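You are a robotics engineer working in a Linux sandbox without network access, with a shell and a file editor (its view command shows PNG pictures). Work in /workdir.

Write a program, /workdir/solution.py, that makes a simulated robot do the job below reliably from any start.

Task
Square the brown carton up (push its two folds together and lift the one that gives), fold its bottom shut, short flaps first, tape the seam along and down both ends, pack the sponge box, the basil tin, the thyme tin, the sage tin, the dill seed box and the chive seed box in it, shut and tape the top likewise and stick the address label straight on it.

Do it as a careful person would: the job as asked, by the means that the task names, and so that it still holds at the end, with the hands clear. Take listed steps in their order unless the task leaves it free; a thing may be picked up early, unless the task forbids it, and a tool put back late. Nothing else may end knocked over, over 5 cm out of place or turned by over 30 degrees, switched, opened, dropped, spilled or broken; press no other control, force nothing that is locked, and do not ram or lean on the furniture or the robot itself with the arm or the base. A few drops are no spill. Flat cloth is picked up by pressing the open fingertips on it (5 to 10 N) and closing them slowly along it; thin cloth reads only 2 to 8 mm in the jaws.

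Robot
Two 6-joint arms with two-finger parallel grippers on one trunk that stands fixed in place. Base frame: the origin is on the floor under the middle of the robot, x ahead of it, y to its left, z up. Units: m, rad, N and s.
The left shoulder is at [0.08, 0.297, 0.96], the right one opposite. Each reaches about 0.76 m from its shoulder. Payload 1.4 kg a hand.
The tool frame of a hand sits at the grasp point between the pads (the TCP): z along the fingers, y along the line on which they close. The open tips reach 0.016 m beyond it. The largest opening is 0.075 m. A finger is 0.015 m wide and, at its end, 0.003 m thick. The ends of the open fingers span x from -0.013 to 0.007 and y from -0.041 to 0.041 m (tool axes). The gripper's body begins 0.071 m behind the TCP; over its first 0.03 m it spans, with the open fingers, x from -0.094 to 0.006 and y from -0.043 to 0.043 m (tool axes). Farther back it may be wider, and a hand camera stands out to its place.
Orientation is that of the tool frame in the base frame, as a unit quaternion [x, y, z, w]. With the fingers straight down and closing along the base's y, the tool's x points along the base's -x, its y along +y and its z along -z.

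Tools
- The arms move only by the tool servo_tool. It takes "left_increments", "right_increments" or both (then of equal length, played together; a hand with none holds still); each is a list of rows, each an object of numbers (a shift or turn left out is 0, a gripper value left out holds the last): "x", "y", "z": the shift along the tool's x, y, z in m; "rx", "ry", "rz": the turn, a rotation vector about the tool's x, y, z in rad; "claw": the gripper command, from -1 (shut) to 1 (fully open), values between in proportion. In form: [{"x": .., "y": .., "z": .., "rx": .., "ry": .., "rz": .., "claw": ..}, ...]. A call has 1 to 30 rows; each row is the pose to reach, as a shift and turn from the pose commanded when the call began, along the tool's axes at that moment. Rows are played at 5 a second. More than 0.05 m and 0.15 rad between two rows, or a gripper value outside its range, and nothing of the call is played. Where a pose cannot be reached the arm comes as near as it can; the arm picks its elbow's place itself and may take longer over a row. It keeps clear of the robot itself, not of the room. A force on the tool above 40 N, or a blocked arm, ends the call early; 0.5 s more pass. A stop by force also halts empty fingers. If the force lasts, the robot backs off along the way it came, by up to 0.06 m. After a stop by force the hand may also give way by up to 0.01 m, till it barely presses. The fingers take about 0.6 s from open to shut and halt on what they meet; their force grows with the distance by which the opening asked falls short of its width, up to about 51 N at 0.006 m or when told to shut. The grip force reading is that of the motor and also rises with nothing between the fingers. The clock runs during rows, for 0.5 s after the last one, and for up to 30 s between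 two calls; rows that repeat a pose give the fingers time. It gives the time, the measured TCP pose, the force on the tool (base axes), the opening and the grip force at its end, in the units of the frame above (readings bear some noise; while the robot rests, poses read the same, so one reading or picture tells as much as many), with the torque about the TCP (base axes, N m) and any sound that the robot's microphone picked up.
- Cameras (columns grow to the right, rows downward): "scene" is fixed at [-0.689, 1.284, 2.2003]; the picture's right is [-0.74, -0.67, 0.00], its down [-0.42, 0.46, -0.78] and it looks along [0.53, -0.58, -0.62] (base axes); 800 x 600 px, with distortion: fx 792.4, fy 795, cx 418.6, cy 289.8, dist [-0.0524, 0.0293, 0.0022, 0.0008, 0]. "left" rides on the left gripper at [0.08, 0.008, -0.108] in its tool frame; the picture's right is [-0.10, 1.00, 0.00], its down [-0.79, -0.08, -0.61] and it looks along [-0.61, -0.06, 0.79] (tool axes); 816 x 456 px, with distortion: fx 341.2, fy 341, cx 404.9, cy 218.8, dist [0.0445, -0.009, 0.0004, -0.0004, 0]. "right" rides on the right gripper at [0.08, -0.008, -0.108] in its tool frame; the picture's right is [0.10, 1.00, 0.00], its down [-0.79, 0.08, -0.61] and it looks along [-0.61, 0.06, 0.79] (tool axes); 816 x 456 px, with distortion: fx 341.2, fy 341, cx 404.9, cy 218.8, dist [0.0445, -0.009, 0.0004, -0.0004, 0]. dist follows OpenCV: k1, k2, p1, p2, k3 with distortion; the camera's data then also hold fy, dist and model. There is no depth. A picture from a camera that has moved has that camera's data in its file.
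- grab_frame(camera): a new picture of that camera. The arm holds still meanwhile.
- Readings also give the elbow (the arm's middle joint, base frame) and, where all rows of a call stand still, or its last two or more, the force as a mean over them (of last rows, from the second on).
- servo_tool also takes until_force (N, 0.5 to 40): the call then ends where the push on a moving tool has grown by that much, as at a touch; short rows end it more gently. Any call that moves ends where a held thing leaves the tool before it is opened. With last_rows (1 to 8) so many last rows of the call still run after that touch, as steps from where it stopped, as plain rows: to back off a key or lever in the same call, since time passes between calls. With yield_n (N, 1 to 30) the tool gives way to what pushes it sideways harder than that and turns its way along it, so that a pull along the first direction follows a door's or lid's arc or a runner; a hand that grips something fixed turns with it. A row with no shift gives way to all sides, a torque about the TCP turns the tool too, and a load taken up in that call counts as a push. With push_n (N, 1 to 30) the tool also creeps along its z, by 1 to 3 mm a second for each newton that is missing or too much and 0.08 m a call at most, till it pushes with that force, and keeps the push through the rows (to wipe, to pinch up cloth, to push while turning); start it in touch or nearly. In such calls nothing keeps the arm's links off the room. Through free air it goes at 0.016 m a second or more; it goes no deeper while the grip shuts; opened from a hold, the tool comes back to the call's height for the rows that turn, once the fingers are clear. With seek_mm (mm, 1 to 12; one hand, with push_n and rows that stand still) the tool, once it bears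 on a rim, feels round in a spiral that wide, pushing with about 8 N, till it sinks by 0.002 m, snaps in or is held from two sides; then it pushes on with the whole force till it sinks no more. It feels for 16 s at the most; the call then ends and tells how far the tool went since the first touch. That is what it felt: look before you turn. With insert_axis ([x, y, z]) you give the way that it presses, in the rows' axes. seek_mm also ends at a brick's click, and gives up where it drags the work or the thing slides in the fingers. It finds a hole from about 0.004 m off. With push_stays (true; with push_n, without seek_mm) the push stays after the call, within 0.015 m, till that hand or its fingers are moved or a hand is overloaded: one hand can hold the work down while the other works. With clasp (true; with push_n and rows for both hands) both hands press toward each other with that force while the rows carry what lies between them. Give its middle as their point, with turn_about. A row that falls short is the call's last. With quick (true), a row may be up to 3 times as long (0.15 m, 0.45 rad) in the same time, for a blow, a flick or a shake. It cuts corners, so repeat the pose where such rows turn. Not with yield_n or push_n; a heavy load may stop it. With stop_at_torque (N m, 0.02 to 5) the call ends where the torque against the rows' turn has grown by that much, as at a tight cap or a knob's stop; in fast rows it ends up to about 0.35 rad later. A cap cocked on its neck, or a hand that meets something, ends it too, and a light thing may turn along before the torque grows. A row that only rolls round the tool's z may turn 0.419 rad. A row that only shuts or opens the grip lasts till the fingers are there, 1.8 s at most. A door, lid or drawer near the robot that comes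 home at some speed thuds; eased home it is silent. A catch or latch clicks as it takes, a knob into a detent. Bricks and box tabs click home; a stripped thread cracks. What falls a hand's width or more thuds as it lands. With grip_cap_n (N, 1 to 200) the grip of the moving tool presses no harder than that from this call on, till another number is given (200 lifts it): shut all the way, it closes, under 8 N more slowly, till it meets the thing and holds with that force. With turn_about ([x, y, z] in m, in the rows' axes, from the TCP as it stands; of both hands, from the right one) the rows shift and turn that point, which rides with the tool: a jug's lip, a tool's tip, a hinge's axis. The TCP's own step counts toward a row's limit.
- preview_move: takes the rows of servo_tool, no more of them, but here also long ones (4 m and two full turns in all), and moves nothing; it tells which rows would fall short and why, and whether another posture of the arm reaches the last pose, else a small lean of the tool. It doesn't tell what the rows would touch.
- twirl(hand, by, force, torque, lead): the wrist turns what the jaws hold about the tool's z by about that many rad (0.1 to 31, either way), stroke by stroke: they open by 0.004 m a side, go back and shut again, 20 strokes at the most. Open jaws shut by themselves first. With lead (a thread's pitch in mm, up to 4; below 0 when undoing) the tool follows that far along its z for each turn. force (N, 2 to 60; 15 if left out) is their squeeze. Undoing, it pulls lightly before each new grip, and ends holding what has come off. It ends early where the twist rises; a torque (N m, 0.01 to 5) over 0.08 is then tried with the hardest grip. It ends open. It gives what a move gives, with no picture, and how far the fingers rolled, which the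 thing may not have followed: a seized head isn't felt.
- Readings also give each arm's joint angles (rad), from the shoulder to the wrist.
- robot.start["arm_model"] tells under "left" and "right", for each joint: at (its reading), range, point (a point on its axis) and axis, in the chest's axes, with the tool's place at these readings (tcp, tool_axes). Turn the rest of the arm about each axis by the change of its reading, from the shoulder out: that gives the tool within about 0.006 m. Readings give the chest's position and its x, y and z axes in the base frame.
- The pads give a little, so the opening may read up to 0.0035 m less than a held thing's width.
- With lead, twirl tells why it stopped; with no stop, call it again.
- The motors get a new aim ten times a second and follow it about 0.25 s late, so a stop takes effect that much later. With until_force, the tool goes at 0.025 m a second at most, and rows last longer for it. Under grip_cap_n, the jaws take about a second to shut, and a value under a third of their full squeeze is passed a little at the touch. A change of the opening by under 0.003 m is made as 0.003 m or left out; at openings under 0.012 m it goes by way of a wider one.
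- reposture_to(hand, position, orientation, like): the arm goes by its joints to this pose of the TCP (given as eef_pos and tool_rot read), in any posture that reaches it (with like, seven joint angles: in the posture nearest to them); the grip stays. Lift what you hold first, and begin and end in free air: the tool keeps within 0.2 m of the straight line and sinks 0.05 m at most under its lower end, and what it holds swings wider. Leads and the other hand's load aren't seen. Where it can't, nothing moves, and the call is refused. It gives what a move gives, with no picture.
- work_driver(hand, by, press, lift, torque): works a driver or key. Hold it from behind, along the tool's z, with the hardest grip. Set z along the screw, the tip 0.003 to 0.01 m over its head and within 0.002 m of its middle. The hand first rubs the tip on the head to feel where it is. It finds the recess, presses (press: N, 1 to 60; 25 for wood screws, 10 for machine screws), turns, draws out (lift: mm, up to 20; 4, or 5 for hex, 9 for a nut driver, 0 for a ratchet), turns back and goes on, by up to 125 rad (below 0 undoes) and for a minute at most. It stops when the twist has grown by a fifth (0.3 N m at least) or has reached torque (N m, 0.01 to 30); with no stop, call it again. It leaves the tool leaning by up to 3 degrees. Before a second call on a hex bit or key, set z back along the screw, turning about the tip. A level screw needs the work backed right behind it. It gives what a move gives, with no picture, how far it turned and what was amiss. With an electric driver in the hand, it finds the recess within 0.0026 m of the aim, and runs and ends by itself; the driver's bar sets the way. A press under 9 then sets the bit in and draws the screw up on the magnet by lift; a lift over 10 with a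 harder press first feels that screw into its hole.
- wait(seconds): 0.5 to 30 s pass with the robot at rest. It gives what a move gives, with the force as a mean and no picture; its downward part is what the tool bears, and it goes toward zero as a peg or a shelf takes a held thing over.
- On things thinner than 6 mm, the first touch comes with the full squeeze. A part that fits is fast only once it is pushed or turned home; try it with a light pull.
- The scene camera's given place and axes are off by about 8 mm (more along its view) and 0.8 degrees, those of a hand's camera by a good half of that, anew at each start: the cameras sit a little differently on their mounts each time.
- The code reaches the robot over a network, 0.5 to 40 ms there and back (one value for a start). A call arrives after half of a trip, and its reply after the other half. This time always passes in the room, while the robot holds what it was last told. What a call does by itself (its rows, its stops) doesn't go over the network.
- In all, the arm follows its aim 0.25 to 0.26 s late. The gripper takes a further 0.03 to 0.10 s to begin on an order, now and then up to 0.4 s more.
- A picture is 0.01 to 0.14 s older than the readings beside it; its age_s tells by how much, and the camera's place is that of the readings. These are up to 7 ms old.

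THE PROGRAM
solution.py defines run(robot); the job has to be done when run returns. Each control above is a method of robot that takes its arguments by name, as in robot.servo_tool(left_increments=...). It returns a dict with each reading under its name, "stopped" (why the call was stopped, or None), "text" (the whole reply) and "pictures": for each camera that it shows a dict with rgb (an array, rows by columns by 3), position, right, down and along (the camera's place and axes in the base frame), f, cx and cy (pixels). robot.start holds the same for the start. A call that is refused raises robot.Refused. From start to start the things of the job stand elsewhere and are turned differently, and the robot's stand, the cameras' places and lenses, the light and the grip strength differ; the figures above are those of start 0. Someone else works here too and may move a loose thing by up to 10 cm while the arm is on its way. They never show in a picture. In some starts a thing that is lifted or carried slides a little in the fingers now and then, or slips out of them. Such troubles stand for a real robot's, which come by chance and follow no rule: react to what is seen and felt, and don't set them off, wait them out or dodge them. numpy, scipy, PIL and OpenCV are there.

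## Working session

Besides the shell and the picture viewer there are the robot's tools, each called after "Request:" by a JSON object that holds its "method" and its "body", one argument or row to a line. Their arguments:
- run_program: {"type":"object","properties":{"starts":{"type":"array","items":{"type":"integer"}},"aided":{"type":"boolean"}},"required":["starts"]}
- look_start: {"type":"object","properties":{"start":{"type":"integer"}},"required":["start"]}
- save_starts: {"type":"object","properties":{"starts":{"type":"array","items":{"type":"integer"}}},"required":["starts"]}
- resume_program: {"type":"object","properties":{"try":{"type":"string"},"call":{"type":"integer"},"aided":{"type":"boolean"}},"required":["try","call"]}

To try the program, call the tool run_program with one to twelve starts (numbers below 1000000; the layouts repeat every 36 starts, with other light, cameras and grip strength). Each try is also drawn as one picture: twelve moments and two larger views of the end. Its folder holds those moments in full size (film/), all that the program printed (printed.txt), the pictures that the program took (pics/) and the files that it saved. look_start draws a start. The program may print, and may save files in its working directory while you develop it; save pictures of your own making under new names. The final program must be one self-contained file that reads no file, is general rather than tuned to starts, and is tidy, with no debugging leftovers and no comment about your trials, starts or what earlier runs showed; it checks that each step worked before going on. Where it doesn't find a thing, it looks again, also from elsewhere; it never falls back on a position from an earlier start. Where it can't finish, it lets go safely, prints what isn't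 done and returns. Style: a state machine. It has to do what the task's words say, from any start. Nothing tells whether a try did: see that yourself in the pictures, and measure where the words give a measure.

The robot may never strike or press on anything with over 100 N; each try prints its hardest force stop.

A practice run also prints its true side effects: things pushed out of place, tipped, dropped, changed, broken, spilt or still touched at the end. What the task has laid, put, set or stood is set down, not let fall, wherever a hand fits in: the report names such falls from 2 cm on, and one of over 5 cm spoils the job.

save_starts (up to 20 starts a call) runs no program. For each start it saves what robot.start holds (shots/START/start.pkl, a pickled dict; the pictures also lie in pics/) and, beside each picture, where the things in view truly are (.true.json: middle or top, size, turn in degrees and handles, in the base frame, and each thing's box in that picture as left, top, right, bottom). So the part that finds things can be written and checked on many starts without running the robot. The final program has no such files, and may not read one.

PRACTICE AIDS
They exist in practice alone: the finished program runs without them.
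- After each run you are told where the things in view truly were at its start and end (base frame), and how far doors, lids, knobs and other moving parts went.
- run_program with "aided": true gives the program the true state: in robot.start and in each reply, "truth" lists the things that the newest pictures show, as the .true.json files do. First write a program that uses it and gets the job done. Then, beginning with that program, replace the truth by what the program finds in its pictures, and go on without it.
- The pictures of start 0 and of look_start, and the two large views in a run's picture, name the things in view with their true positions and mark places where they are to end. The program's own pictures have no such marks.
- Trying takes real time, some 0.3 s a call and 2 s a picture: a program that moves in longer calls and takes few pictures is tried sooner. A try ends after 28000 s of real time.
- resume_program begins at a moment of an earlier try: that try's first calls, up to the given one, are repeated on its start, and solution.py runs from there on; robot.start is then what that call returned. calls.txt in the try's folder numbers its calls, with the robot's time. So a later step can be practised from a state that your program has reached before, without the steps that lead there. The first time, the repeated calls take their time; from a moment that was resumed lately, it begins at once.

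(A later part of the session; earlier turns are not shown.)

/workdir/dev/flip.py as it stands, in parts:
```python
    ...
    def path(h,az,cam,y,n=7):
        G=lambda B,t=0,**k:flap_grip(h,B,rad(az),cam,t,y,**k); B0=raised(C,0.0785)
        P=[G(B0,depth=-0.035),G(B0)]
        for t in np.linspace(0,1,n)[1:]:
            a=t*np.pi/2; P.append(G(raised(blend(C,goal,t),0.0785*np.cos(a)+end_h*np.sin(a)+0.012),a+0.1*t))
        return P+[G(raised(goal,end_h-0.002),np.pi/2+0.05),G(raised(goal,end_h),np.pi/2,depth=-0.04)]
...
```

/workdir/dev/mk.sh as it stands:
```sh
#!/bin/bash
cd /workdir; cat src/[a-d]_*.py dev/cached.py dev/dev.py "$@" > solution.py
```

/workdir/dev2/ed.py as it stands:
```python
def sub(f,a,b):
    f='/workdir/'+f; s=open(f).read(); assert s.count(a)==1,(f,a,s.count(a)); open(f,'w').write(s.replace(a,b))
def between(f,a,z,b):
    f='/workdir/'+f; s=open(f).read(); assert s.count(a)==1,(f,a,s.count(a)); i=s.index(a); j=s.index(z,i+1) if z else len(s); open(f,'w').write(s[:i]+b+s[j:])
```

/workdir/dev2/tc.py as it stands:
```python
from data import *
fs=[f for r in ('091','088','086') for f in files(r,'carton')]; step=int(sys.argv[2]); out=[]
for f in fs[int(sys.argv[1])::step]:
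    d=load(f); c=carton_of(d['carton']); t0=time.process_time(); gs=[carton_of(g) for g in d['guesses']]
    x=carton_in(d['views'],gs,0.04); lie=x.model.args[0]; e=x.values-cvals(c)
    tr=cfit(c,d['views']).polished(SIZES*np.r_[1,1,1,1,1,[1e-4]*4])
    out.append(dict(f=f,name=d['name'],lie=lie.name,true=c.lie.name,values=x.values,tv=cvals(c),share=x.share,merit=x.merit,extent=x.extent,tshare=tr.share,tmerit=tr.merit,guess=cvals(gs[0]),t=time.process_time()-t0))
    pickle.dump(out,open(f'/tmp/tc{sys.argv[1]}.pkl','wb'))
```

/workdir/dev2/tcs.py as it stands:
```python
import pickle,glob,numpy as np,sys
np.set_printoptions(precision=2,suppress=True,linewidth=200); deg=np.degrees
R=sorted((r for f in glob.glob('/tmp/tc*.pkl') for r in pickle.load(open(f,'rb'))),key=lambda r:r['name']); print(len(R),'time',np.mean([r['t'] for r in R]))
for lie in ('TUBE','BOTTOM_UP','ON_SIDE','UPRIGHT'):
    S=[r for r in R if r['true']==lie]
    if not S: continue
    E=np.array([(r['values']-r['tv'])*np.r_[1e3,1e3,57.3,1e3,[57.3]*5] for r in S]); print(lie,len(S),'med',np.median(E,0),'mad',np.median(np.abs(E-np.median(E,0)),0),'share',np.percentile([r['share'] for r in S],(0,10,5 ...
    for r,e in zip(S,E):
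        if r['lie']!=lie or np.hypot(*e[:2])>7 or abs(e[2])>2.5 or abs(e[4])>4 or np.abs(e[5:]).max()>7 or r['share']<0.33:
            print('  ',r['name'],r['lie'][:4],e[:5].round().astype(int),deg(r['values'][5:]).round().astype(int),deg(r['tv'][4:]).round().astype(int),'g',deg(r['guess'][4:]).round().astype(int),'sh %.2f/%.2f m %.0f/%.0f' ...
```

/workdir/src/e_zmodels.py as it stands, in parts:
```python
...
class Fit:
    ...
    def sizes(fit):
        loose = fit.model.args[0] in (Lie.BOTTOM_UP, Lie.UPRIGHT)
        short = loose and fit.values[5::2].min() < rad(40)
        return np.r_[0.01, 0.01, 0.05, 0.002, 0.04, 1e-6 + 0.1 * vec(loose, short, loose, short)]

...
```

```bash
cd /workdir; cat src/c_rig.py; cat dev2/over.py dev2/x2.py dev2/mk.sh
```

```text
# ------------------------------------------------------------------ moving

TABLE = 0.74
ROW_TIME = 0.2
NO_FORCE, NO_LOAD = np.zeros(3), np.zeros((0, 4))


class Trouble(Exception):
    """A step did not work."""


class Slipped(Trouble):
    """A held thing left the fingers."""


class Rig:
    """Both arms, in calibrated poses, and what they must keep clear of."""

    def __init__(self, robot):
        self.robot = robot
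        self.reply = robot.start
        self.errors = {hand: np.zeros(15) for hand in HANDS}
        self.aim = {hand: self.at(hand) for hand in HANDS}
        self.adrift, self.astray = set(HANDS), set()
        self.loads = dict.fromkeys(HANDS, NO_LOAD)
        self.obstacles = {'table': (pose((0.7, 0, TABLE - 0.3)), vec(0.5, 1.2, 0.3)),
                          'stand': (pose((0, 0, 0.868)), vec(0.14, 0.48, 0.028)),
                          'column': (pose((0, 0, 0.5)), vec(0.1, 0.1, 0.35)),
                          'mast': (pose((-0.04, 0, 1.3)), vec(0.03, 0.03, 0.4))}
        self.random = np.random.default_rng(0)

    def calibrate(self, errors):
        told = {hand: self.told(hand, self.aim[hand]) for hand in HANDS}
        self.errors = dict(zip(HANDS, errors))
        self.aim = {hand: self.true(hand, told[hand]) for hand in HANDS}

    def true(self, hand, T):
        """Where the tool is when the motors read T."""
        q = inverse(hand, T)[0]
        return actual(hand, q, self.errors[hand]) @ inv(forward(hand, q)) @ T

    def told(self, hand, T):
        """What the motors read when the tool is at T."""
        guess = T
        for _ in range(3):
            guess = guess @ inv(self.true(hand, guess)) @ T
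        return guess

    def reading(self, hand):
        return pose(self.reply[hand + '_eef_pos'], Rotation.from_quat(self.reply[hand + '_tool_rot']).as_matrix())

    def at(self, hand):
        return self.true(hand, self.reading(hand))

    def tip(self, hand):
        return apply(self.at(hand), FINGERTIP)

    def joints(self, hand):
        return np.delete(self.reply[hand + '_joint angles'], 2)

    def width(self, hand):
        return self.reply[hand + '_gripper_width']

    def force(self, hand):
        return np.array(self.reply[hand + '_contact_force'])

    def margin(self, hand, T):
        """How far the joints keep from their limits with the tool at T."""
        return inverse(hand, self.told(hand, T))[1]

    def anchor(self, hand):
        """Moves count from the commanded pose, which is not known after a stop: set it to where the hand is."""
        with contextlib.suppress(self.robot.Refused):
            reply, T = self.reply, self.at(hand)
            self.reply = self.robot.reposture_to(hand=hand, position=list(reply[hand + '_eef_pos']), like=list(reply[hand + '_joint angles']),
                                                 orientation=list(reply[hand + '_tool_rot']))
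            self.aim[hand] = T
            if not self.reply['stopped']:
                self.adrift.discard(hand)
                self.astray.discard(hand)

    def play(self, rows, opening=None, **options):
        """Play rows of {hand: pose}; opening is {hand: metres between the jaws}, with 0 for shut."""
        elbows = [[inverse(hand, T)[0][2] for T in (self.aim[hand], rows[-1][hand])] for hand in rows[0]]
        if any(min(ends) < STRETCHED and np.ptp(ends) > 0.05 for ends in elbows):
            rows = rows + rows[-1:] * 10
        while rows:
            for hand in self.adrift & set(rows[0]):
                self.anchor(hand)
            sent = {hand: [reachable(hand, self.told(hand, row[hand])) for row in rows[:30]] for hand in rows[0]}
            increments = {}
            for hand, poses in sent.items():
                back = inv(self.told(hand, self.aim[hand]))
                steps = [np.r_[D[:3, 3], rotvec(D[:3, :3])].tolist() for D in (back @ T for T in poses)]
                claw = {'claw': min(2 * float(opening[hand]) / JAW - 1, 1)} if hand in (opening or ()) else {}
                increments[hand + '_increments'] = [dict(zip(('x', 'y', 'z', 'rx', 'ry', 'rz'), s), **claw) for s in steps]
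            try:
                self.reply = self.robot.servo_tool(**increments, **options)
            except self.robot.Refused as refusal:
                raise Trouble(f'a move was refused: {refusal}')
            stopped = self.reply['stopped']
            short = re.search(r'out of reach.*?row (\d+).*?short by ([\d.]+) m and ([\d.]+) rad', self.reply['text'])
            slip = re.search(r'row (\d+).*left the tool', stopped or '')
            played = int((slip or short).group(1)) if slip or short else min(len(rows), 30)
            nearly = short and float(short.group(2)) <= 0.012 and float(short.group(3)) <= 0.1
            for hand, poses in sent.items():
                self.aim[hand] = self.at(hand) if stopped else self.true(hand, poses[played - 1])
            if stopped or short:
                (self.astray if nearly and not stopped else self.adrift).update(sent)
            if slip and any(len(self.loads[hand]) for hand in sent):
                raise Slipped(stopped)
            if short and not nearly or stopped and not slip:
                raise Trouble(stopped or 'a pose was out of reach')
            rows = rows[played:]

    def move(self, *stops, speed=0.1, turn=0.5, dwell=0, **options):
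        """Move the hands together in straight lines through stops of {hand: pose}."""
        rows, last = [], {hand: self.aim[hand] for stop in stops for hand in stop}
        for stop in stops:
            goal = {**last, **stop}
            seconds = max(max(vec(*apart(last[hand], goal[hand])) / (speed, turn)) for hand in goal)
            count = max(1, int(np.ceil(seconds / ROW_TIME - 0.01)))
            rows += [{hand: blend(last[hand], goal[hand], k / count) for hand in goal} for k in range(1, count + 1)]
            last = goal
        self.play(rows + [last] * dwell, **options)

    def follow(self, hand, *poses, **options):
        self.move(*({hand: T} for T in poses), **options)

    def grip(self, hand, opening, force=200):
        self.play([{hand: self.aim[hand]}] * 5, {hand: opening}, grip_cap_n=force)

    def wait(self, seconds):
        self.reply = self.robot.wait(seconds=seconds)

    def picture(self, hand):
        return self.robot.grab_frame(camera=hand)['pictures'][hand]

    def parts(self, hand):
        T, links = arm_parts(hand, inverse(hand, self.at(hand))[0])
        return links + [carried(T, part) for part in hand_parts(round(self.width(hand), 3))]

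    def shape(self, hand, q, width=None, bare=False):
        T, links = arm_parts(hand, q)
        tool = hand_parts(round(self.width(hand) if width is None else width, 3))
        return np.concatenate([*links, carried(T, np.concatenate([*tool, NO_LOAD if bare else self.loads[hand]]))])

    def gaps(self, spheres, boxes):
        return np.min([box_distance(spheres[:, :3], *box) for box in boxes], axis=0) - spheres[:, 3]

    def around(self, ignore=()):
        return [box for name, box in self.obstacles.items() if not name.startswith(ignore)]

    def clearance(self, hand, q, width=None, ignore=(), other=None):
        """The least distance of an arm from the obstacles and from the other arm's spheres."""
        spheres = self.shape(hand, q, width)
        gap = self.gaps(spheres, self.around(ignore)).min()
        if other is None:
            return gap
        return min(gap, between(spheres, other) - 0.01)

    def eased(self, hand, T, point, boxes, width=0.0, room=0.01, hold=1.0):
        """The pose near T that is within reach and leaves room to the boxes; a point of the tool is held in place."""
        def moved(x):
            return T @ pose(point) @ nudge(x) @ pose(-point)

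        def faults(x):
            q, margins = solve(hand, moved(x))
            tight = np.maximum(room - self.gaps(self.shape(hand, q, width, bare=True), boxes), 0)
            return np.r_[hold * x[:3], 0.025 * x[3:], tight, 0.3 * np.maximum(0.08 - margins, 0)]

        if not faults(np.zeros(6)).any():
            return T
        return moved(least_squares(faults, np.zeros(6), x_scale=[0.1] * 3 + [1] * 3, max_nfev=20, ftol=1e-3).x)

    def poised(self, hand, T, force=NO_FORCE, point=FINGERTIP, width=0.0):
        """The command that has a point of the tool, placed as at T, exert a force on the carton."""
        T = self.eased(hand, T, point, self.around(('carton', 'table')), width, room=0.008, hold=5)
        return pressing(hand, T, force, point)

    def standing(self, hand):
        return self.shape(hand, inverse(hand, self.at(hand))[0])

    def plan(self, hand, start, goal, width):
        """Joint waypoints from start to goal that keep clear of everything, or None."""
        other = self.standing(OTHER[hand])
        ends = [(q, self.clearance(hand, q, width, other=other)) for q in (start, goal)]

        def length(a, b):
            return norm((a - b) * LEVERS, axis=-1)

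        def free(a, b):
            for q in np.linspace(a, b, int(length(a, b) / 0.015) + 2)[1:]:
                need = min(0.035, *(gap + 0.15 * length(q, end) for end, gap in ends)) - 0.004
                if self.clearance(hand, q, width, other=other) < need:
                    return False
            return True

        if free(start, goal):
            return [start, goal]
        trees = [[start]], [[goal]]
        low = np.maximum(np.minimum(start, goal) - 0.9, LIMITS[:, 0] + 0.09)
        high = np.minimum(np.maximum(start, goal) + 0.9, LIMITS[:, 1] - 0.09)
        for attempt in range(1500):
            grown, far = trees[attempt % 2], trees[1 - attempt % 2]
            sample = self.random.uniform(low, high)
            branch = min(grown, key=lambda path: length(path[-1], sample))
            q = branch[-1] + (sample - branch[-1]) * min(1, 0.12 / length(branch[-1], sample))
            if not free(branch[-1], q):
                continue
            grown.append(branch + [q])
            near = min(far, key=lambda path: length(path[-1], q))
            if free(q, near[-1]):
                path = (grown[-1] + near[::-1])[::-1 if attempt % 2 else 1]
                short = [start]
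                while len(path) > 1:
                    skip = next(k for k in range(len(path) - 1, 0, -1) if k == 1 or free(path[0], path[k]))
                    path = path[skip:]
                    short.append(path[0])
                return short
        return None

    def travel(self, hand, T, opening=None, speed=0.22, dwell=0):
        """Take a hand through free air to T, setting its jaws on the way."""
        if hand in self.astray | self.adrift:
            self.anchor(hand)
        T = self.true(hand, reachable(hand, self.told(hand, T)))
        width = max(self.width(hand), opening or 0)
        path = self.plan(hand, inverse(hand, self.aim[hand])[0], inverse(hand, T)[0], width)
        if path is None:
            raise Trouble(f'no free way for the {hand} hand')
        rows = []
        for a, b in zip(path, path[1:]):
            fine = [forward(hand, q) for q in np.linspace(a, b, 21)]
            seconds = 20 * max(max(vec(*apart(A, B)) / (speed, 3 * speed)) for A, B in zip(fine, fine[1:]))
            pace = np.ones(int(seconds / ROW_TIME) + 3)
            pace[[1, -2]], pace[[0, -1]] = 0.7, 0.35
            rows += [{hand: forward(hand, a + (b - a) * t)} for t in np.cumsum(pace) / pace.sum()]
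        self.play(rows + rows[-1:] * dwell, None if opening is None else {hand: opening})

    def back_off(self, hand, room=0.03):
        """Draw a hand straight away from whatever it is near."""
        for _ in range(3):
            T, other = self.at(hand), self.standing(OTHER[hand])

            def clear(T):
                q, margin = inverse(hand, T)
                return self.clearance(hand, q, other=other) + min(margin, 0)

            if clear(T) > room:
                return
            ways = [Z, -T[:3, 2]] + [unit(Rz(a) @ vec(1, 0, up)) for a in rad(range(0, 360, 45)) for up in (0.2, 1.2)]
            way = max(ways, key=lambda way: sum(clear(shifted(T, way * step)) for step in (0.01, 0.02, 0.04)))
            with contextlib.suppress(Trouble):
                self.follow(hand, shifted(T, way * 0.04), speed=0.06)


# ---- development overlay
import pickle,glob,time,os,sys,traceback
np.set_printoptions(precision=4, suppress=True, linewidth=200)
V=vec; SH=-1
class DevRig(Rig):
    keep=False
    def __init__(s,robot):
        s.truth={}; s.fresh={}; s.n=0; s.marks=[]; s.verbose=False; Rig.__init__(s,robot); s.note(robot.start); s.fake=type(robot).__name__=='Fake'
    def note(s,r):
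        for t in r.get('truth') or []:
            s.truth[t['name']]=t
    def play(s,rows,*a,**k):
        where=[f for f in traceback.extract_stack() if f.name not in ('play','move','follow','work','travel','reach','grip','roll')][-1]
        m={h:min(s.margin(h,r[h]) for r in rows[::3]+rows[-1:]) for h in rows[0]}
        for h in m:
            if m[h]<-0.03 and s.fake: print('  limit',h,round(m[h],2),where.name,where.lineno)
        if s.fake:
            for h in rows[0]:
                g=min((s.gap(h,r[h]) for r in rows[::2]+rows[-1:]),key=lambda x:x[1])
                if g[1]<2: print('  gap',h,g,where.name,where.lineno)
        try: Rig.play(s,rows,*a,**k)
        finally:
            s.note(s.reply); log(s,where)
        if 'left the tool' in (s.reply['stopped'] or ''): print('[slip',round(s.reply['clock']),where.name,end='] ')
        if s.reply.get('sound'): print('[sound',round(s.reply['clock']),s.reply['sound'],where.name,end='] ')
    def grip(s,h,opening,**k):
        Rig.grip(s,h,opening,**k); f=sys._getframe(1)
        if s.fake and opening==0 and f.f_code.co_name in ('take_gun','pick'):
            s.robot.w[h]=f.f_locals['ware'].size[1] if 'ware' in f.f_locals else 0.022; s.reply=s.robot.rep()
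    def pic(s,c,tag=''):
        r=s.robot.grab_frame(camera=c); s.note(r); p=r['pictures'][c]
        if c in HANDS:
            C=s.at(c)@camera_mount(c,s.errors[c]); p=dict(p,position=C[:3,3],right=C[:3,0],down=C[:3,1],along=C[:3,2])
        p['hands']={h:(s.at(h),s.width(h)) for h in HANDS}; p['truth']=r.get('truth'); p['cam']=c; p['tag']=str(tag); s.n+=1; s.fresh={t['name']:t for t in r.get('truth') or []}
        s.keep and pickle.dump(p,open('shot%02d.pkl'%s.n,'wb')); return p
    def picture(s,h):
        if s.fake: return dict(rgb=np.zeros((4,4,3),np.uint8),f=341,fy=341,cx=400,cy=220,dist=[0]*5)
        r=s.robot.grab_frame(camera=h); s.note(r); s.fresh={t['name']:t for t in r.get('truth') or []}; return r['pictures'][h]
    def gap(s,h,T,ignore=('carton','table','tray','gun','board')):
        sp=s.shape(h,inverse(h,T)[0]); d={n:s.gaps(sp,[b]).min() for n,b in s.obstacles.items() if not n.startswith(ignore) and not n.endswith(('tin','box'))}
        n=min(d,key=d.get); return n,round(d[n]*1e3)
def brief(truth):
    d={x['name']:x for x in truth or []}
    o=' '.join(n.replace('brown carton ','').replace(' flap','').replace(' bottom','B').replace(' top','T').replace(' wall','W').replace('front','f').replace('back','b').replace('left','l').replace('right','r')+'%.0f'%x['now'] for n,x in sorted(d.items()) if 'now' in x)
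    for n in ('brown carton','green tape gun','address label'):
        c=d.get(n)
        if c: o+=f" |{n.split()[-1]} {c['centre']} {c['yaw']:.0f} {c['tilt']}"
    return o
def rolling(g):
    j=getattr(g,'job',None)
    if not j or j.hold is None or j.bench.carton.lie is Lie.TUBE: return ''
    B=j.bench.carton.crease; G=inv(B)@g.at(RIGHT)@inv(j.hold); p=apply(G,ROLLER)-(0,0,0.003)
    return f" R{(p*1e3).round().astype(int).tolist()}L{deg(np.arctan2(-G[1,0],-G[2,0])):.0f}f{(B[:3,:3].T@g.force(RIGHT)).round().astype(int).tolist()}".replace('F','f') if norm(p)<0.2 else ''
def log(g,where):
    with open('log.txt','a') as f:
        r=g.reply; f.write(f"{r['clock']:.1f} {where.name}:{where.lineno} {brief(r.get('truth'))} "+' '.join(f"{h[0]}{(apply(g.at(h),FINGERTIP)*1e3).round().astype(int).tolist()}F{np.round(g.force(h)).astype(int).tolist()}w{g.width(h)*1e3:.0f}" for h in HANDS)+rolling(g)+(' STOP '+r['stopped'] if r['stopped'] else '')+''.join(re.findall(r'out of reach.*',r['text']))+'\n')
def lookat(h,eye,target,roll):
    f=unit(V(*target)-V(*eye)); return pose(eye,axes(f,np.cross(Z+1e-3*X,f))@Rz(roll))@inv(camera_mount(h))
def peek(g,h,eye,target,tag=''):
    other=g.standing(OTHER[h]); best=[]
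    for a in np.arange(0,6.28,0.2):
        T=lookat(h,eye,target,a)@camera_mount(h)@pose(R=Rx(-0.3))@inv(camera_mount(h)); q,m=inverse(h,T)
        best.append((min(m-0.08,0)*3+min(g.clearance(h,q,other=other),0.04)*10-0.02*norm(q-inverse(h,g.aim[h])[0]),a,T))
    sc,a,T=max(best,key=lambda x:x[0]); g.travel(h,T); return g.pic(h,tag)
def frozen(v): return dict(png=cv2.imencode('.png',v.rgb)[1],hand=v.hand,q=v.q,opening=v.opening,other_arm=v.other_arm,lens=v.lens,dist=v.dist,pose=v.pose)
def plain(c): return c and (c.place,c.lie.name,c.opening,c.flaps)
def record(eyes,kind,views,**k):
    g=eyes.rig
    if g.fake: return
    eyes.count=getattr(eyes,'count',0)+1; b=eyes.bench
    pickle.dump(dict(kind=kind,clock=g.reply['clock'],views=[frozen(v) for v in views],truth=g.truth,fresh=list(getattr(g,'fresh',{})),carton=plain(b.carton),gun=b.gun,station=b.station,at={h:g.at(h) for h in HANDS},errors=g.errors,**k),open('look%03d_%s.pkl'%(eyes.count,kind),'wb'))
class TruthEyes(Eyes):
    def round_carton(s,c):
        lo,hi=c.bounds; return s.look(apply(c.place,(lo+hi)/2),0.36,{h:(135+SIDE[h]*0.5*deg(yaw_of(c.place)),45) for h in HANDS})
    def find_label(s):
        L=s.bench.station@LABEL_ON_FEEDER
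        if getattr(s,'stuck',0): return s.find_carton() and None
        v=s.look(L[:3,3],0.22,{RIGHT:(190,60)}); record(s,'label',v); s.stuck=1; return L
    def find_hanging_label(s,B):
        v=[s.snap(h) for h in HANDS]; record(s,'hanging',v,B=B); return pose()
    def fresh(s,name):
        if name not in s.rig.fresh: s.rig.pic('scene',name)
        return s.rig.truth.get(name)
    def find_carton(s,*guesses):
        old=(guesses or [s.bench.carton])[0]
        s.bench.set_carton(old); views=s.round_carton(old)
        if s.rig.fake: s.bench.set_carton(old); print(' at',old.lie.name,old.place[:2,3].round(3),deg(yaw_of(old.place)).round()); return old
        s.fresh('brown carton'); t=s.rig.truth; c=t['brown carton']; now=lambda n,d=0: rad(t['brown carton '+n]['now']) if 'brown carton '+n in s.rig.fresh else d
        z,tilt=c['centre'][2],c['tilt']; opening=now('left wall',now('right wall',np.pi-now('back wall',np.pi-old.opening))); yaw=wrap(rad(c['yaw']+90),np.pi); P=standing_at(*c['centre'][:2],yaw)
        if tilt<20: new=Carton(P,Lie.TUBE,opening)
        elif tilt>160: new=Carton(P@pose((0,SH*0.0762*np.cos(opening),0)),Lie.ON_SIDE,opening)
        elif z>0.83: new=Carton(P@pose((0.0762,SH*0.0762*np.cos(opening),0)),Lie.BOTTOM_UP,opening,V(*[now(n+' bottom flap',d) for n,d in zip(('back','left','front','right'),old.flaps)]))
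        else: new=Carton(P@pose((-0.0762,SH*0.0762*np.cos(opening),0)),Lie.UPRIGHT,opening,V(*[now(n+' top flap',d) for n,d in zip(('front','left','back','right'),old.flaps)]))
        if 0: print('  centre check',(apply(inv(new.place),(V(*c['centre'])+t['brown carton back wall']['centre'])/2)*1e3).round()[:2])
        g=s.rig; g.verbose and print(' seen',new.lie.name,new.place[:2,3].round(3),deg(yaw_of(new.place)).round(),'off',(apply(inv(old.place),new.place[:3,3])*1e3).round()[:2],'open',deg(opening).round(),deg(new.flaps).round())
        s.bench.set_carton(new); record(s,'carton',views,guesses=[plain(c) for c in guesses or [old]]); return new
    def confirm_carton(s,hands): record(s,'confirm',[s.snap(h) for h in hands])
    def find_gun(s):
        if not s.rig.fake:
            v=[s.snap(RIGHT)]; t=s.fresh('green tape gun'); record(s,'gun',v)
            if t:
                G=standing_at(*t['centre'][:2],rad(t['yaw']),GUN_HEIGHT); 0 and print(' gun off',(apply(inv(s.bench.gun),G[:3,3])*1e3).round(),round(deg(apart(G,s.bench.gun)[1])),t['tilt']); s.bench.set_gun(G)
        return s.bench.gun
    def find_hold(s,H):
        if s.rig.fake: return H
        v=[s.snap(h) for h in HANDS]; t=s.fresh('green tape gun'); T=s.rig.at(RIGHT); record(s,'hold',v,hold=H)
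        def res(x):
            G=T@inv(H)@pose((x[0],0,x[1]),Ry(x[2])); return np.r_[G[:3,3]-t['centre'],apply(G,(-0.093,-0.017,0))-t['handles'][0],0.06*(np.arccos(G[2,2])-rad(t['tilt']))]
        r=least_squares(res,np.zeros(3)); x=r.x; 0 and print('  hold',(x*(1e3,1e3,57.3)).round(1),'res',(r.fun*1e3).round(1))
        return H if norm(r.fun)>0.02 else inv(pose((x[0],0,x[1]),Ry(x[2])))@H
    def find_ware(s,ware):
        if not s.rig.fake:
            v=[s.snap(LEFT)]; t=s.fresh(ware.name); record(s,'ware',v,ware=ware.name,guess=s.bench.wares[ware.name]); s.bench.set_ware(ware,standing_at(*t['centre'][:2],rad(t['yaw']+90*(ware.name[0]=='c')),t['centre'][2]))
        return s.bench.wares[ware.name]
def furnish(job,start):
    sys.path.insert(0,'/workdir/dev'); from lay import layout
    d=layout(start); b=job.bench; p=pickle.load(open('/workdir/dev/posters.pkl','rb'))[start]; b.set_poster(standing_at(*p))
    L=d.get('address label',dict(centre=[0.45,-0.5],yaw=-90)); b.set_station(standing_at(*L['centre'][:2],rad(L['yaw']+90),GUN_HEIGHT)@pose((0.005,0.137,0))); b.set_gun(b.station)
    W=[w for w in WARES if w.name in d]; A=V(*[w.on_tray for w in W]); P=V(*[d[w.name]['centre'][:2] for w in W]); a,q=A-A.mean(0),P-P.mean(0); yaw=np.arctan2((a[:,0]*q[:,1]-a[:,1]*q[:,0]).sum(),(a*q).sum())
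    T=standing_at(*P.mean(0),yaw)@pose((*-A.mean(0),0)); b.set_tray(T)
    for w in WARES: t=d.get(w.name); b.set_ware(w,standing_at(*t['centre'][:2],rad(t['yaw']+90*(w.name[0]=='c')),t['centre'][2]) if t else T@pose((*w.on_tray,0.009+w.size[2]/2)))
    c=d.get('brown carton',dict(centre={5:[0.5,0.19],17:[0.42,0.06]}.get(start),yaw=-90)); b.set_carton(Carton(standing_at(*c['centre'][:2],rad(c['yaw']+90))))
    lo,hi=b.carton.bounds; b.stands_on_table(b.carton.place@pose((lo+hi)/2),(hi-lo)/2)
def begin(robot,start=13):
    g=DevRig(robot); b=Bench(g); job=Job(g,b,TruthEyes(g,b)); job.state=State.SQUARE; g.job=job
    if g.fake: job.break_open=lambda *a:0
    if robot.start['clock']==0:
        t0=time.process_time()
        if g.fake: globals().update(find_tracks=lambda v:0,adjust=lambda v,t:(np.zeros((2,15)),0,0))
        table,views,marks=job.eyes.calibrate(); record(job.eyes,'survey',table+views,marks=marks); b.forget('unseen'); print('calibrated',round(g.reply['clock']),'cpu',round(time.process_time()-t0),'marks',np.shape(marks))
        if not g.fake: pickle.dump(g.errors,open(f'/workdir/dev2/err{start}.pkl','wb'))
    elif os.path.exists(f'/workdir/dev2/err{start}.pkl'): e=pickle.load(open(f'/workdir/dev2/err{start}.pkl','rb')); g.calibrate([e[h] for h in HANDS])
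    else: g.calibrate(np.array(ERR[start]))
    furnish(job,start)
    g.fake and print('  park',apply(inv(b.station),apply(job.parking,(0.04,0.012,0)))[0].round(3),round(deg(yaw_of(inv(b.station)@job.parking))))
    if robot.start['clock']>0:
        for f in sorted(glob.glob(f'/workdir/runs/*_start{start}/marks.pkl'),reverse=True):
            m=[x for x in pickle.load(open(f,'rb')) if abs(x['clock']-robot.start['clock'])<2.5 and np.allclose(x['pos'],robot.start['right_eef_pos'],atol=1e-2)]
            if m:
                m=min(m,key=lambda x:abs(x['clock']-robot.start['clock'])); g.aim={h:g.true(h,m['told'][h]) for h in HANDS}; g.truth={**m['truth'],**g.truth}; print(' resumed',f[14:17],m['tag']); g.loads=m['loads']
                if 'carton' in m:
                    b.set_carton(Carton(m['carton'][0],Lie[m['carton'][1]],*m['carton'][2:])); b.set_gun(m['gun']); job.hold=m['hold']; job.packed=[w for w in WARES if w.name in m['packed']]; job.state=State[m['state']]
                    for w in job.packed: b.forget(w.name)
                break
        else:
            f=sorted(glob.glob(f'/workdir/runs/*_start{start}/marks.pkl'))[-1]; m=[x for x in pickle.load(open(f,'rb')) if x['clock']<robot.start['clock']][-1]; g.truth={**m['truth'],**g.truth}
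            b.set_carton(Carton(m['carton'][0],Lie[m['carton'][1]],*m['carton'][2:])); b.set_gun(m['gun']); job.packed=[w for w in WARES if w.name in m['packed']]; job.state=State[m['state']]
            for w in job.packed: b.forget(w.name)
            print('no mark',robot.start['clock'],robot.start['right_eef_pos'],glob.glob(f'/workdir/runs/*_start{start}/marks.pkl')[:0])
    return job
def mark(job,tag):
    g=job.rig; c=job.bench.carton
    g.marks.append(pickle.loads(pickle.dumps(dict(tag=tag,clock=g.reply['clock'],pos=g.reply['right_eef_pos'],told={h:g.told(h,g.aim[h]) for h in HANDS},truth=g.truth,loads=g.loads,carton=(c.place,c.lie.name,c.opening,c.flaps),gun=job.bench.gun,hold=job.hold,packed=[w.name for w in job.packed],state=job.state.name)))); pickle.dump(g.marks,open('marks.pkl','wb')); print(tag,round(g.reply['clock']),end='; ',flush=True)
def drive(job,until,repeats=2):
    last=None; n=0
    for k in range(99):
        if job.state is not last: mark(job,job.state.name+str(k)); last=job.state; n=0
        job.attempt=int(np.ceil(n)); n+=1
        if job.state in until or n>repeats+{State.PACK:6,State.TURN:2,State.FOLD_SHORT:2}.get(job.state,1): return
        try: job.state=getattr(job,job.state.name.lower())()
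        except Trouble as e:
            f=traceback.extract_tb(e.__traceback__); print('TROUBLE',round(job.rig.reply['clock']),e,[(x.name,x.lineno) for x in f[1:-2]]); job.recover(e); n-=0.5
def which(robot):
    if robot.start['clock']>0: return int(open('/workdir/dev2/start').read())
    for k in range(20):
        s=pickle.load(open(f'/workdir/shots/{k}/start.pkl','rb'))
        if all(np.allclose(s[h+'_eef_pos'],robot.start[h+'_eef_pos'],atol=1e-3) for h in HANDS) and (type(robot).__name__=='Fake' or np.allclose(s['pictures']['scene']['position'],robot.start['pictures']['scene']['position'],atol=1e-3)): return k
def run(robot):
    job=begin(robot,which(robot)); drive(job,[State.DONE],repeats=3)
    for h in HANDS: job.rig.travel(h,REST[h])
#!/bin/bash
cd /workdir; cat src/[a-z]_*.py dev/cached.py dev2/over.py "$@" > solution.py
```

```bash
cd /workdir; cat src/g_touches.py; sed -n 1,30p src/a_geometry.py; grep -n "^def \|^[A-Z_]* =" src/a_geometry.py src/b_arms.py | cut -c1-150; python dev2/tcs.py; cat /tmp/tc0.log
```

```text
# ------------------------------------------------------------------ how the hands meet the things
# A touch is a tool pose and the force that its fingertip exerts, both in the carton's frame: x across
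# the carton and away from the robot, y along it to the left, z up.


def fingertip(p, R, point=FINGERTIP):
    return pose(p, R) @ pose(-np.asarray(point))


def leaning(hand, lean, pitch=0.0):
    """Fingers down, with the wrist leaning out to the hand's own side."""
    return Ry(pitch) @ Rx(-SIDE[hand] * lean) @ DOWN


def on_flat(height, force=0.0):
    """Both hands on top of the flat carton."""
    return {hand: (fingertip((-0.01, 0.09 * side - 0.015, 0.01 - 0.002 * side + height), leaning(hand, 0.6, -0.15)), -Z * force)
            for hand, side in SIDE.items()}


def at_folds(angle, force=0.0, gap=0.0, height=0.0):
    """The left hand stops one fold of the flat carton while the right one lifts the other by an angle.

    At first the fingers stand nearly upright and push level with the creases, or they would slip over the folds or wedge them shut."""
    stop = vec(-0.01, 0.112 + gap, 0.001)
    fold = vec(-0.01, -0.11 - gap - 0.152 * np.cos(angle), 0.152 * np.sin(max(angle, rad(2))) + 0.0017)
    push, seat = unit(stop - fold) * force, -Z * (2.5 + force / 5) * (height == 0)
    left, right = (np.interp(deg(angle), (25, 50), leans) for leans in ((0.3, 0.5), (0.15, 0.6)))
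    return {LEFT: (fingertip(stop + Z * height, leaning(LEFT, left, -0.15)), seat - push),
            RIGHT: (fingertip(fold + Z * height, leaning(RIGHT, right, -0.15)), push)}


def rising(lying, goal, angle, lift=0.0):
    """The middle of the open tube on its way from lying to standing, with z toward its bottom flaps."""
    height = WALL * np.cos(angle) + (HEIGHT / 2 + FLAP) * np.sin(angle) + lift
    return raised(blend(lying, goal, angle / (np.pi / 2)), height) @ pose(R=Ry(angle - np.pi / 2))


def on_flap(hand, slant, tilt=0.0, drop=0.0, depth=0.028):
    """The jaws round the edge of the tube's upper long flap, in the frame that rising gives."""
    side = SIDE[hand]
    R = axes((0, -side * np.sin(slant), -np.cos(slant)), (0, side * np.cos(slant), -np.sin(slant)))
    return pose((WALL - BOARD / 2, side * 0.04, HEIGHT / 2 + FLAP), Ry(tilt)) @ pose((drop, 0, -depth), R)


def flipping(hand, slant, lying, goal):
    """The poses that stand the tube up: lift the flap's edge with open jaws, then pinch it and turn it upright."""
    start, caged = rising(lying, goal, 0), rad(30)
    reach = [start @ on_flap(hand, slant, caged, depth=depth) for depth in (-0.035, 0.028)]
    tip = [rising(lying, goal, a) @ on_flap(hand, slant, caged - a, 0.02) for a in np.linspace(0, caged, 3)]
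    pinch = rising(lying, goal, caged) @ on_flap(hand, slant, depth=0.02)
    turn = [rising(lying, goal, a, 0.025) @ on_flap(hand, slant, depth=0.02) for a in np.linspace(caged, np.pi / 2, 6)]
    return reach, tip, pinch, turn


def at_ends(gap=0.0, force=0.0, height=-0.022):
    """The closed fingertips on the two short walls."""
    return {hand: (fingertip((0, side * (END + 0.003 + gap), height), leaning(hand, rad(30), 0.3 * side - 0.4)),
                   -Y * side * force) for hand, side in SIDE.items()}


def on_short_flaps(angle, force=0.0, gap=0.0):
    touches, lean = {}, rad(np.interp(deg(angle), (0, 90, 140, 160), (30, 15, 0, -4)))
    for hand, side in SIDE.items():
        out, along = vec(0, side * np.cos(angle), np.sin(angle)), vec(0, -side * np.sin(angle), np.cos(angle))
        radius = np.interp(deg(angle), (90, 170), (0.052, 0.044))
        p = vec(-0.032, side * (END - BOARD / 2), 0) + along * radius + out * (0.005 + gap)
        touches[hand] = fingertip(p, leaning(hand, lean)), -out * force
    return touches


def on_long_flap(hand, angle, radius, force=NO_FORCE, gap=0.0):
    """The left hand works the far flap and the right hand the near one; a force's x points inward."""
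    side = SIDE[hand]
    out, along = vec(side * np.cos(angle), 0, np.sin(angle)), vec(-side * np.sin(angle), 0, np.cos(angle))
    p = vec(side * (WALL - BOARD / 2), 0, 0) + along * radius + out * (0.002 + gap)
    if hand == LEFT:
        R = leaning(hand, rad(45), -angle / 9)
    else:
        R = leaning(hand, rad(45), angle / 9 - rad(25)) @ Rz(-np.pi / 2)
    return fingertip(p, R, (0.007, -side * 0.003, 0.016)), force * vec(-side, 1, 1)


def spreading(out, height=0.0, force=0.0):
    """The fingertips inside the long flaps and so far out beyond the walls, in line so that they don't turn the carton."""
    turns = {LEFT: leaning(LEFT, rad(50), rad(6)), RIGHT: leaning(RIGHT, rad(45), -rad(25)) @ Rz(-np.pi / 2)}
    return {hand: (fingertip((-side * (WALL - BOARD + out), 0, 0.06 + height), turns[hand], (0.007, -side * 0.003, 0.016)),
                   -X * side * force)
            for hand, side in SIDE.items()}


def astride(height=0.0, force=NO_FORCE):
    """The left hand's open fingers on both long flaps."""
    return {LEFT: (fingertip((0, 0.05, 0.004 + height), leaning(LEFT, rad(15)) @ Rz(np.pi / 2), (0.007, 0, 0.016)), force)}


def on_corner(height=0.0, force=0.0):
    """Both left fingertips, edge on so that they don't sink in, on the far corner of the top and out of the tape gun's way."""
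    R = Rz(rad(50)) @ Ry(rad(64)) @ DOWN @ Rz(rad(178))
    return {LEFT: (fingertip((0.058, 0.055, 0.003 + height), R, (0.007, 0, 0.016)), -Z * force)}


def on_axle(x, z, pitch, gap=0.0, force=0.0):
    """The closed fingertips as an axle through the short walls, for the carton to swing on."""
    return {hand: (fingertip((x - 0.004 * side, side * (END + 0.002 + gap), z), leaning(hand, rad(38), rad(pitch))),
                   force * vec(0, -side, 0.07)) for hand, side in SIDE.items()}


def on_seam(along, height, lean=0.0):
    """The tape gun with its roller so far along the seam and over the top, leaning forward by some degrees."""
    return pose((0, along, 0.003 + height), Rx(-rad(lean)) @ np.column_stack([-Z, -Y, -X])) @ pose(-ROLLER)


# The right tool in the gun's frame: for moving it about, and for taping with its nose down.
CARRYING_HOLDS = [pose((-0.068, -0.017, 0), Ry(-lean) @ DOWN) for lean in (0.55, 0.4, 0.25, 0.1)]
TAPING_HOLD = pose((-0.045, -0.017, 0), DOWN @ Rz(np.pi))


def bearing(G, hold, force=NO_FORCE):
    """The right hand's command for having the gun at G, with its roller exerting a force."""
    T, back = G @ hold, inv(hold)
    return pressing(RIGHT, T, GUN_WEIGHT, apply(back, GUN_CENTRE)) @ inv(T) @ pressing(RIGHT, T, force, apply(back, ROLLER))


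def packing_lean(along):
    """The hand fits in the carton only if it leans the more, the farther along it reaches."""
    return rad(5) + 6.5 * along


def on_ware(ware, lean):
    return fingertip((0, 0, ware.size[2] / 2 - 0.015), Ry(-lean) @ np.diag([1.0, -1, -1]))


def in_carton(ware, lean, across, along, height):
    """The left tool holding a ware so high over the carton's floor, in the floor's frame."""
    R = Rz(np.pi / 2) @ Rx(-8 * across) @ Ry(lean - packing_lean(along))
    return pose((across, along, height + ware.size[2] / 2), R) @ on_ware(ware, lean)


def shaft(floor):
    """The open carton's walls and flaps, as boxes."""
    sides = ((WALL - BOARD, END), (END - BOARD, WALL)) * 2
    return [(floor @ pose(R=Rz(k * np.pi / 2)) @ pose((inside + 0.03, 0, 0.085)), vec(0.03, span + 0.06, 0.085))
            for k, (inside, span) in enumerate(sides)]


def on_label(along=0.0, height=0.0):
    """The right jaws round the label's free end, pointing down along it, in the label's frame."""
    R = Ry(rad(40)) @ Rz(rad(-18)) @ np.column_stack([Y, Z, X])
    return fingertip((along - 0.045, 0, height), R, (-0.003, 0, 0.016))


def unrolling(slope, height=0.0):
    """The right hand holding the label taut at a slope in degrees, with its other end stuck where it belongs."""
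    return raised(LABEL_PLACE, height) @ on_label(0.0897 - 0.087 * np.cos(rad(slope)), 0.0103 + 0.087 * np.sin(rad(slope)))


def smoothing(along, height=0.0, force=0.0):
    return {LEFT: (fingertip(apply(LABEL_PLACE, (along, 0, height)), leaning(LEFT, rad(30))), -Z * force)}


# What the hands must be able to reach in each step.
SQUARING = [at_folds(0, gap=0.008), at_folds(rad(45))]
SQUARED = [at_folds(rad(75)), *({LEFT: (T, NO_FORCE)} for T in flipping(LEFT, rad(30), pose(), pose())[0])]
FOLDING_YAWS = (0, 10, 20)
FOLDING = [on_short_flaps(0, gap=0.02), on_short_flaps(rad(140)),
           {hand: on_long_flap(hand, 0, 0.061, gap=0.02) for hand in HANDS},
           {hand: on_long_flap(hand, 0, -0.015, gap=0.015) for hand in HANDS}]
TAPING = [on_seam(-0.15, -0.06), on_seam(-0.16, 0.03), on_seam(-0.11, 0.018), on_seam(0.03, 0.012, 26), on_seam(0.125, 0.012, 52),
          on_seam(0.125, -0.066, 33), on_seam(0.155, -0.04, 40), on_seam(0.15, 0.035, 45)]
# The axle's place and the hands' pitch in each quarter turn: up till the carton hangs aslant, back, down onto
# its far edge, and forward over that edge.
FIRST_QUARTER = [(-0.055, 0.125, -55), (-0.04, 0.197, 8), (-0.075, 0.197, 8), (-0.07, 0.181, 8), (-0.025, 0.173, 12),
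                 (0.005, 0.158, 15), (0.015, 0.132, 15)]
SECOND_QUARTER = [(-0.045, WALL, -30), (-0.04, 0.14, 10), (-0.1, 0.14, 10), (-0.095, 0.121, 10), (-0.05, 0.12, 12),
                  (-0.02, 0.11, 15), (-0.01, 0.095, 15)]
TURNING = [on_axle(x, z + TABLE - BOTTOM_UP, pitch, 0.02) for x, z, pitch in FIRST_QUARTER[::2] + SECOND_QUARTER[::2]]
PACKING = [{LEFT: (raised(in_carton(ware, 0, ware.across, ware.along, ware.base), TABLE + 0.008 - UPRIGHT), NO_FORCE)}
           for ware in WARES[:4]]
LABELLING = [{RIGHT: (unrolling(slope, height), NO_FORCE)} for slope, height in ((52, 0.05), (2, 0))] + [smoothing(-0.05)]
# The closed fingers push the first ware against the near wall.
MAKING_ROOM = [fingertip((across, 0.006, height), Rz(np.pi / 2) @ Rx(roll) @ Ry(-0.1) @ np.diag([1.0, -1, -1]))
               for across, height, roll in ((0.035, 0.06, -0.15), (0.035, 0.026, -0.15), (-0.014, 0.026, 0.05), (0, 0.07, 0))]


"""Square up a carton, tape its bottom, pack it, tape its top and label it."""
import contextlib
import copy
import functools
import itertools
import re
from collections import Counter
from dataclasses import dataclass, field, replace
from enum import Enum

import cv2
import numpy as np
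from scipy.linalg import block_diag
from scipy.ndimage import maximum_filter
from scipy.optimize import least_squares
from scipy.spatial import ConvexHull
from scipy.spatial.distance import cdist
from scipy.spatial.transform import Rotation

# ------------------------------------------------------------------ geometry

rad, deg, norm = np.radians, np.degrees, np.linalg.norm
X, Y, Z = np.eye(3)


def vec(*values):
    return np.array(values, float)


def unit(v):
src/a_geometry.py:26:def vec(*values):
src/a_geometry.py:30:def unit(v):
src/a_geometry.py:34:def wrap(angle, period=2 * np.pi):
src/a_geometry.py:38:def rot(v):
src/a_geometry.py:42:def rotvec(R):
src/a_geometry.py:46:def Rx(a):
src/a_geometry.py:51:def Ry(a):
src/a_geometry.py:56:def Rz(a):
src/a_geometry.py:61:def axes(z, x):
src/a_geometry.py:68:def pose(p=(0, 0, 0), R=np.eye(3)):
src/a_geometry.py:74:def nudge(x):
src/a_geometry.py:79:def inv(T):
src/a_geometry.py:83:def apply(T, points):
src/a_geometry.py:87:def shifted(T, d):
src/a_geometry.py:91:def raised(T, height):
src/a_geometry.py:95:def yaw_of(T):
src/a_geometry.py:99:def apart(A, B):
src/a_geometry.py:105:def blend(A, B, t):
src/a_geometry.py:110:def grid(*ranges):
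src/a_geometry.py:114:def corners(half):
src/a_geometry.py:118:def balls(points, radius=0.0):
src/a_geometry.py:124:def carried(T, spheres):
src/a_geometry.py:128:def between(spheres, others):
src/a_geometry.py:132:def box_distance(points, T, half):
src/b_arms.py:4:SIDE = {LEFT: 1.0, RIGHT: -1.0}
src/b_arms.py:5:OTHER = {LEFT: RIGHT, RIGHT: LEFT}
src/b_arms.py:6:DOWN = np.diag([-1.0, 1.0, -1.0])
src/b_arms.py:7:LIMITS = np.array([[-2.58, 3.02], [-1.536, 2.06], [0.035, 3.054], [-1.536, 1.536], [0.035, 3.107], [-2.06, 2.06]])
src/b_arms.py:9:WRIST_TO_TCP = vec(0.044, 0, 0.1663)
src/b_arms.py:10:FINGERTIP = vec(0, 0, 0.016)
src/b_arms.py:11:JAW = 0.075
src/b_arms.py:12:STIFFNESS = vec(350, 350, 300, 11, 10.5, 11)
src/b_arms.py:13:STRETCHED = 0.72  # with its elbow bent less, an arm takes seconds to settle where its motors say it is
src/b_arms.py:14:RESTING = vec(0, 0.2, 1.7, 1.24, 1.57, 0)
src/b_arms.py:15:LEVERS = vec(0.45, 0.45, 0.35, 0.25, 0.2, 0.15)
src/b_arms.py:18:def shoulder(hand):
src/b_arms.py:22:def chain(hand, q):
src/b_arms.py:35:def forward(hand, q):
src/b_arms.py:39:def solve(hand, T):
src/b_arms.py:58:def inverse(hand, T):
src/b_arms.py:63:def joint_axes(hand, q):
src/b_arms.py:70:def torques(hand, q, point, force):
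src/b_arms.py:75:RESTING_LEVERS = {hand: torques(hand, RESTING, forward(hand, RESTING)[:3, 3], np.eye(3)).T for hand in HANDS}
src/b_arms.py:78:def droop(hand, q):
src/b_arms.py:88:def actual(hand, q, errors):
src/b_arms.py:93:def pressing(hand, T, force, point=FINGERTIP):
src/b_arms.py:100:def reachable(hand, T):
src/b_arms.py:116:def hand_parts(width):
src/b_arms.py:129:def arm_parts(hand, q):
src/b_arms.py:137:def camera_mount(hand, errors=np.zeros(15)):
0 time nan
Traceback (most recent call last):
  File "/workdir/dev2/tc.py", line 5, in <module>
    x=carton_in(d['views'],gs,0.04); lie=x.model.args[0]; e=x.values-cvals(c)
  File "/tmp/srcall.py", line 1118, in carton_in
    for flap in (0, 2, 1, 3) * (sizes(fit)[5] > 0.01):
                ~~~~~~~~~~~~~^~~~~~~~~~~~~~~~~~~~~~~~
TypeError: can't multiply sequence by non-int of type 'numpy.bool'
numpy/_core/fromnumeric.py:3860: RuntimeWarning: Mean of empty slice.
  return _methods._mean(a, axis=axis, dtype=dtype,
numpy/_core/_methods.py:144: RuntimeWarning: invalid value encountered in scalar divide
  ret = ret.dtype.type(ret / rcount)
```

```bash
cd /workdir; python - <<'E'
import sys; sys.path.insert(0,'dev2')
from ed import sub
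sub('src/e_zmodels.py',"for flap in (0, 2, 1, 3) * (sizes(fit)[5] > 0.01):","for flap in (0, 2, 1, 3) if sizes(fit)[5] > 0.01 else ():")
E
rm -f /tmp/tc*.pkl; (timeout 400 dev2/py dev2/tc.py 0 4 & timeout 400 dev2/py dev2/tc.py 1 4; wait); python dev2/tcs.py
```

```text
144 time 2.1075084945069436
TUBE 31 med [-3.78 -0.98 -0.29  0.59  0.57 -0.   -0.   -0.    0.  ] mad [0.87 0.77 0.4  0.85 0.23 0.   0.   0.   0.  ] share [0.5  0.52 0.6  0.64]
BOTTOM_UP 36 med [-0.89  0.48 -0.46  2.49 -0.25  0.12 -0.35  1.04 -0.33] mad [0.74 1.02 0.34 1.17 0.38 1.3  0.78 1.48 1.26] share [0.11 0.39 0.47 0.53]
   086_2:019 BOTT [-1  0 -1  2  1] [54 90 53 84] [87 53 90 52 93] g [87 53 90 52 93] sh 0.46/0.43 m 1537/1372
   086_2:024 BOTT [ 0  2 -1 -2  0] [89 96 29 89] [88 90 91 90 93] g [87 90 90 90 90] sh 0.39/0.29 m 1190/624
   086_3:025 BOTT [-1  0 -1  7  1] [53 86 49 83] [89 52 88 47 90] g [87 53 90 52 90] sh 0.46/0.43 m 1414/1308
   086_3:028 BOTT [-2 -1 -1  8  1] [ 53  88  51 -13] [89 52 88 47 90] g [89 52 88 47 90] sh 0.41/0.41 m 1377/1239
   086_5:017 BOTT [-1 -1 -1  3  1] [54 84 53  6] [87 53 90 53 94] g [88 52 90 52 94] sh 0.51/0.44 m 1963/1507
   088_16:015 BOTT [-1  0 -1  2 -1] [53 98 51 99] [88 53 90 53 92] g [87 52 98 52 99] sh 0.49/0.47 m 1461/1395
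   088_19:008 BOTT [ 0 -1 -1  1  1] [-1  0 88  0] [83  0  0  0  0] g [87  0  0  0  0] sh 0.48/0.41 m 1471/1303
   088_19:010 BOTT [ 0 -1  0  2  0] [-1 56 60 13] [88 -1 56 -1 72] g [83  0  0  0  0] sh 0.45/0.51 m 1551/1732
   088_19:016 BOTT [-2  1  0  2  0] [-3 45  1 74] [87 -1 64 -1 73] g [87 -1 64 -1 73] sh 0.52/0.50 m 1782/1582
   088_19:018 BOTT [ 31 128 -20  -6   0] [-16  17   3  25] [87 -1 64 -1 76] g [87 -1 64 -1 73] sh 0.13/0.53 m -147/1197
   088_19:026 BOTT [ 35  33 -41  -2   5] [ 2  1 12 98] [89 -1 65  5 94] g [91 -1 76 15 94] sh 0.11/0.45 m -232/1280
   088_3:028 BOTT [ 0  1  0  3 -1] [92 90 77 90] [91 90 90 90 91] g [91 90 90 90 90] sh 0.40/0.28 m 882/532
   088_3:030 BOTT [-1  0  0  6 -1] [ 76  90  50 104] [91 90 90 90 90] g [91 90 90 90 91] sh 0.45/0.26 m 1216/413
   091_18:010 BOTT [ 2  3  0 -4  0] [-8 97 41 98] [87 -1 97 -2 98] g [79  0 86  0 86] sh 0.47/0.46 m 1357/1234
   091_18:024 BOTT [1 0 0 0 0] [74 84 43 97] [88 90 91 90 97] g [88 90 91 90 97] sh 0.51/0.33 m 1539/708
   091_19:022 BOTT [ 0 -1 -1  1  0] [92 90 88 87] [87 90 91 90 95] g [87 90 90 90 90] sh 0.52/0.50 m 1351/1480
   091_3:017 BOTT [-2 -3 -2  6  1] [54 84 51 81] [87 53 89 51 90] g [87 53 89 52 90] sh 0.48/0.42 m 1565/1276
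ON_SIDE 8 med [-1.61  0.3   0.32  3.15  0.07  0.    0.    0.    0.  ] mad [0.64 0.65 0.24 1.35 0.07 0.   0.   0.   0.  ] share [0.39 0.4  0.51 0.58]
UPRIGHT 69 med [-3.68 -0.11  0.04  1.14  0.04 -1.58 -0.    2.59 -0.07] mad [1.42 0.92 0.41 1.56 0.4  1.15 0.8  1.44 0.71] share [0.1  0.32 0.45 0.51]
   086_2:030 UPRI [-19  -3   9   1   9] [-14 103  76   2] [88  0  0  7  1] g [88  0  0  0  0] sh 0.26/0.48 m 386/1352
   086_2:057 UPRI [-2  2 -1 -2  0] [55 97 56 85] [89 53 97 48 88] g [88 52 97 52 85] sh 0.50/0.45 m 1541/1309
   086_2:068 UPRI [ 0  0  0 -1  0] [93 97 67 92] [89 90 97 90 92] g [89 90 97 90 92] sh 0.45/0.36 m 956/750
   086_2:072 UPRI [-10  47   0  -1   0] [ 90 -15  86  92] [89 90 97 90 91] g [89 90 97 90 92] sh 0.26/0.34 m 339/604
   086_5:032 ON_S [ -9 -49   1  -1  -1] [0 0 0 0] [87  0  0  7  1] g [88  0  0  0  0] sh 0.11/0.51 m -186/1398
   086_5:038 UPRI [-4  1  0  1 -1] [-3 -2 54  2] [87 -1 -1  2  1] g [87 -1 -2  2  1] sh 0.49/0.42 m 1481/1212
   086_5:041 UPRI [-4 -1  0  0  0] [-3 -1 29  2] [87 -1 -1  2  1] g [87 -1 -1  2  1] sh 0.46/0.42 m 1498/1203
   086_5:047 UPRI [-1 -1  0 -1  0] [-3 -2 62 -1] [87 -1 -1  2 -2] g [87 -1 -1  2 -2] sh 0.45/0.38 m 1307/1009
   086_5:049 UPRI [-2 -1  0 -1  0] [-4 -2 73 -1] [87 -1 -1  2 -2] g [87 -1 -1  2 -2] sh 0.47/0.39 m 1279/1045
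   086_5:055 UPRI [-5  0 -1  2 -1] [-3 -2 63  1] [88 -1 -1 -2  0] g [87 -1 -1  2  0] sh 0.45/0.38 m 1271/985
   086_5:067 UPRI [-3  1  0  2  1] [57 90 84 90] [87 90 93 90 92] g [88 90 90 90 90] sh 0.32/0.34 m 709/707
   086_5:071 UPRI [-2  1  0  0 -1] [87 49 27 91] [87 90 93 90 92] g [87 90 93 90 92] sh 0.41/0.33 m 1186/690
   086_7:064 UPRI [-3  3  0  1  0] [100  96  90 104] [87 90 90 90 91] g [87 90 90 90 91] sh 0.45/0.34 m 931/692
   088_16:034 UPRI [-14 -14 -13   4  -1] [ -6 -10  89   8] [88 -2 -8  0  1] g [87 -1 -7  4  1] sh 0.12/0.33 m -217/774
   088_16:070 UPRI [-3  1  0 -1  1] [ 92 104  69  92] [88 90 92 90 92] g [88 90 92 90 92] sh 0.34/0.23 m 588/257
   088_16:074 UPRI [-3  0  0  1  0] [89 92 85 -9] [88 90 92 90 92] g [88 90 92 90 92] sh 0.40/0.32 m 873/571
   088_3:036 UPRI [-27 -18 -16   4 -12] [85  0 58 87] [91 -1 -1  4  0] g [91 -1  0  6  0] sh 0.25/0.40 m 305/1019
   088_3:058 UPRI [-21  44 -22   3   2] [ 0  5 93  1] [91 -1 -2 -1  1] g [91 -1  0  4  1] sh 0.10/0.40 m -316/1084
   088_3:082 UPRI [-7 70  0  4  0] [91 86 89 90] [91 90 93 90 90] g [91 90 93 90 90] sh 0.29/0.47 m 449/958
```

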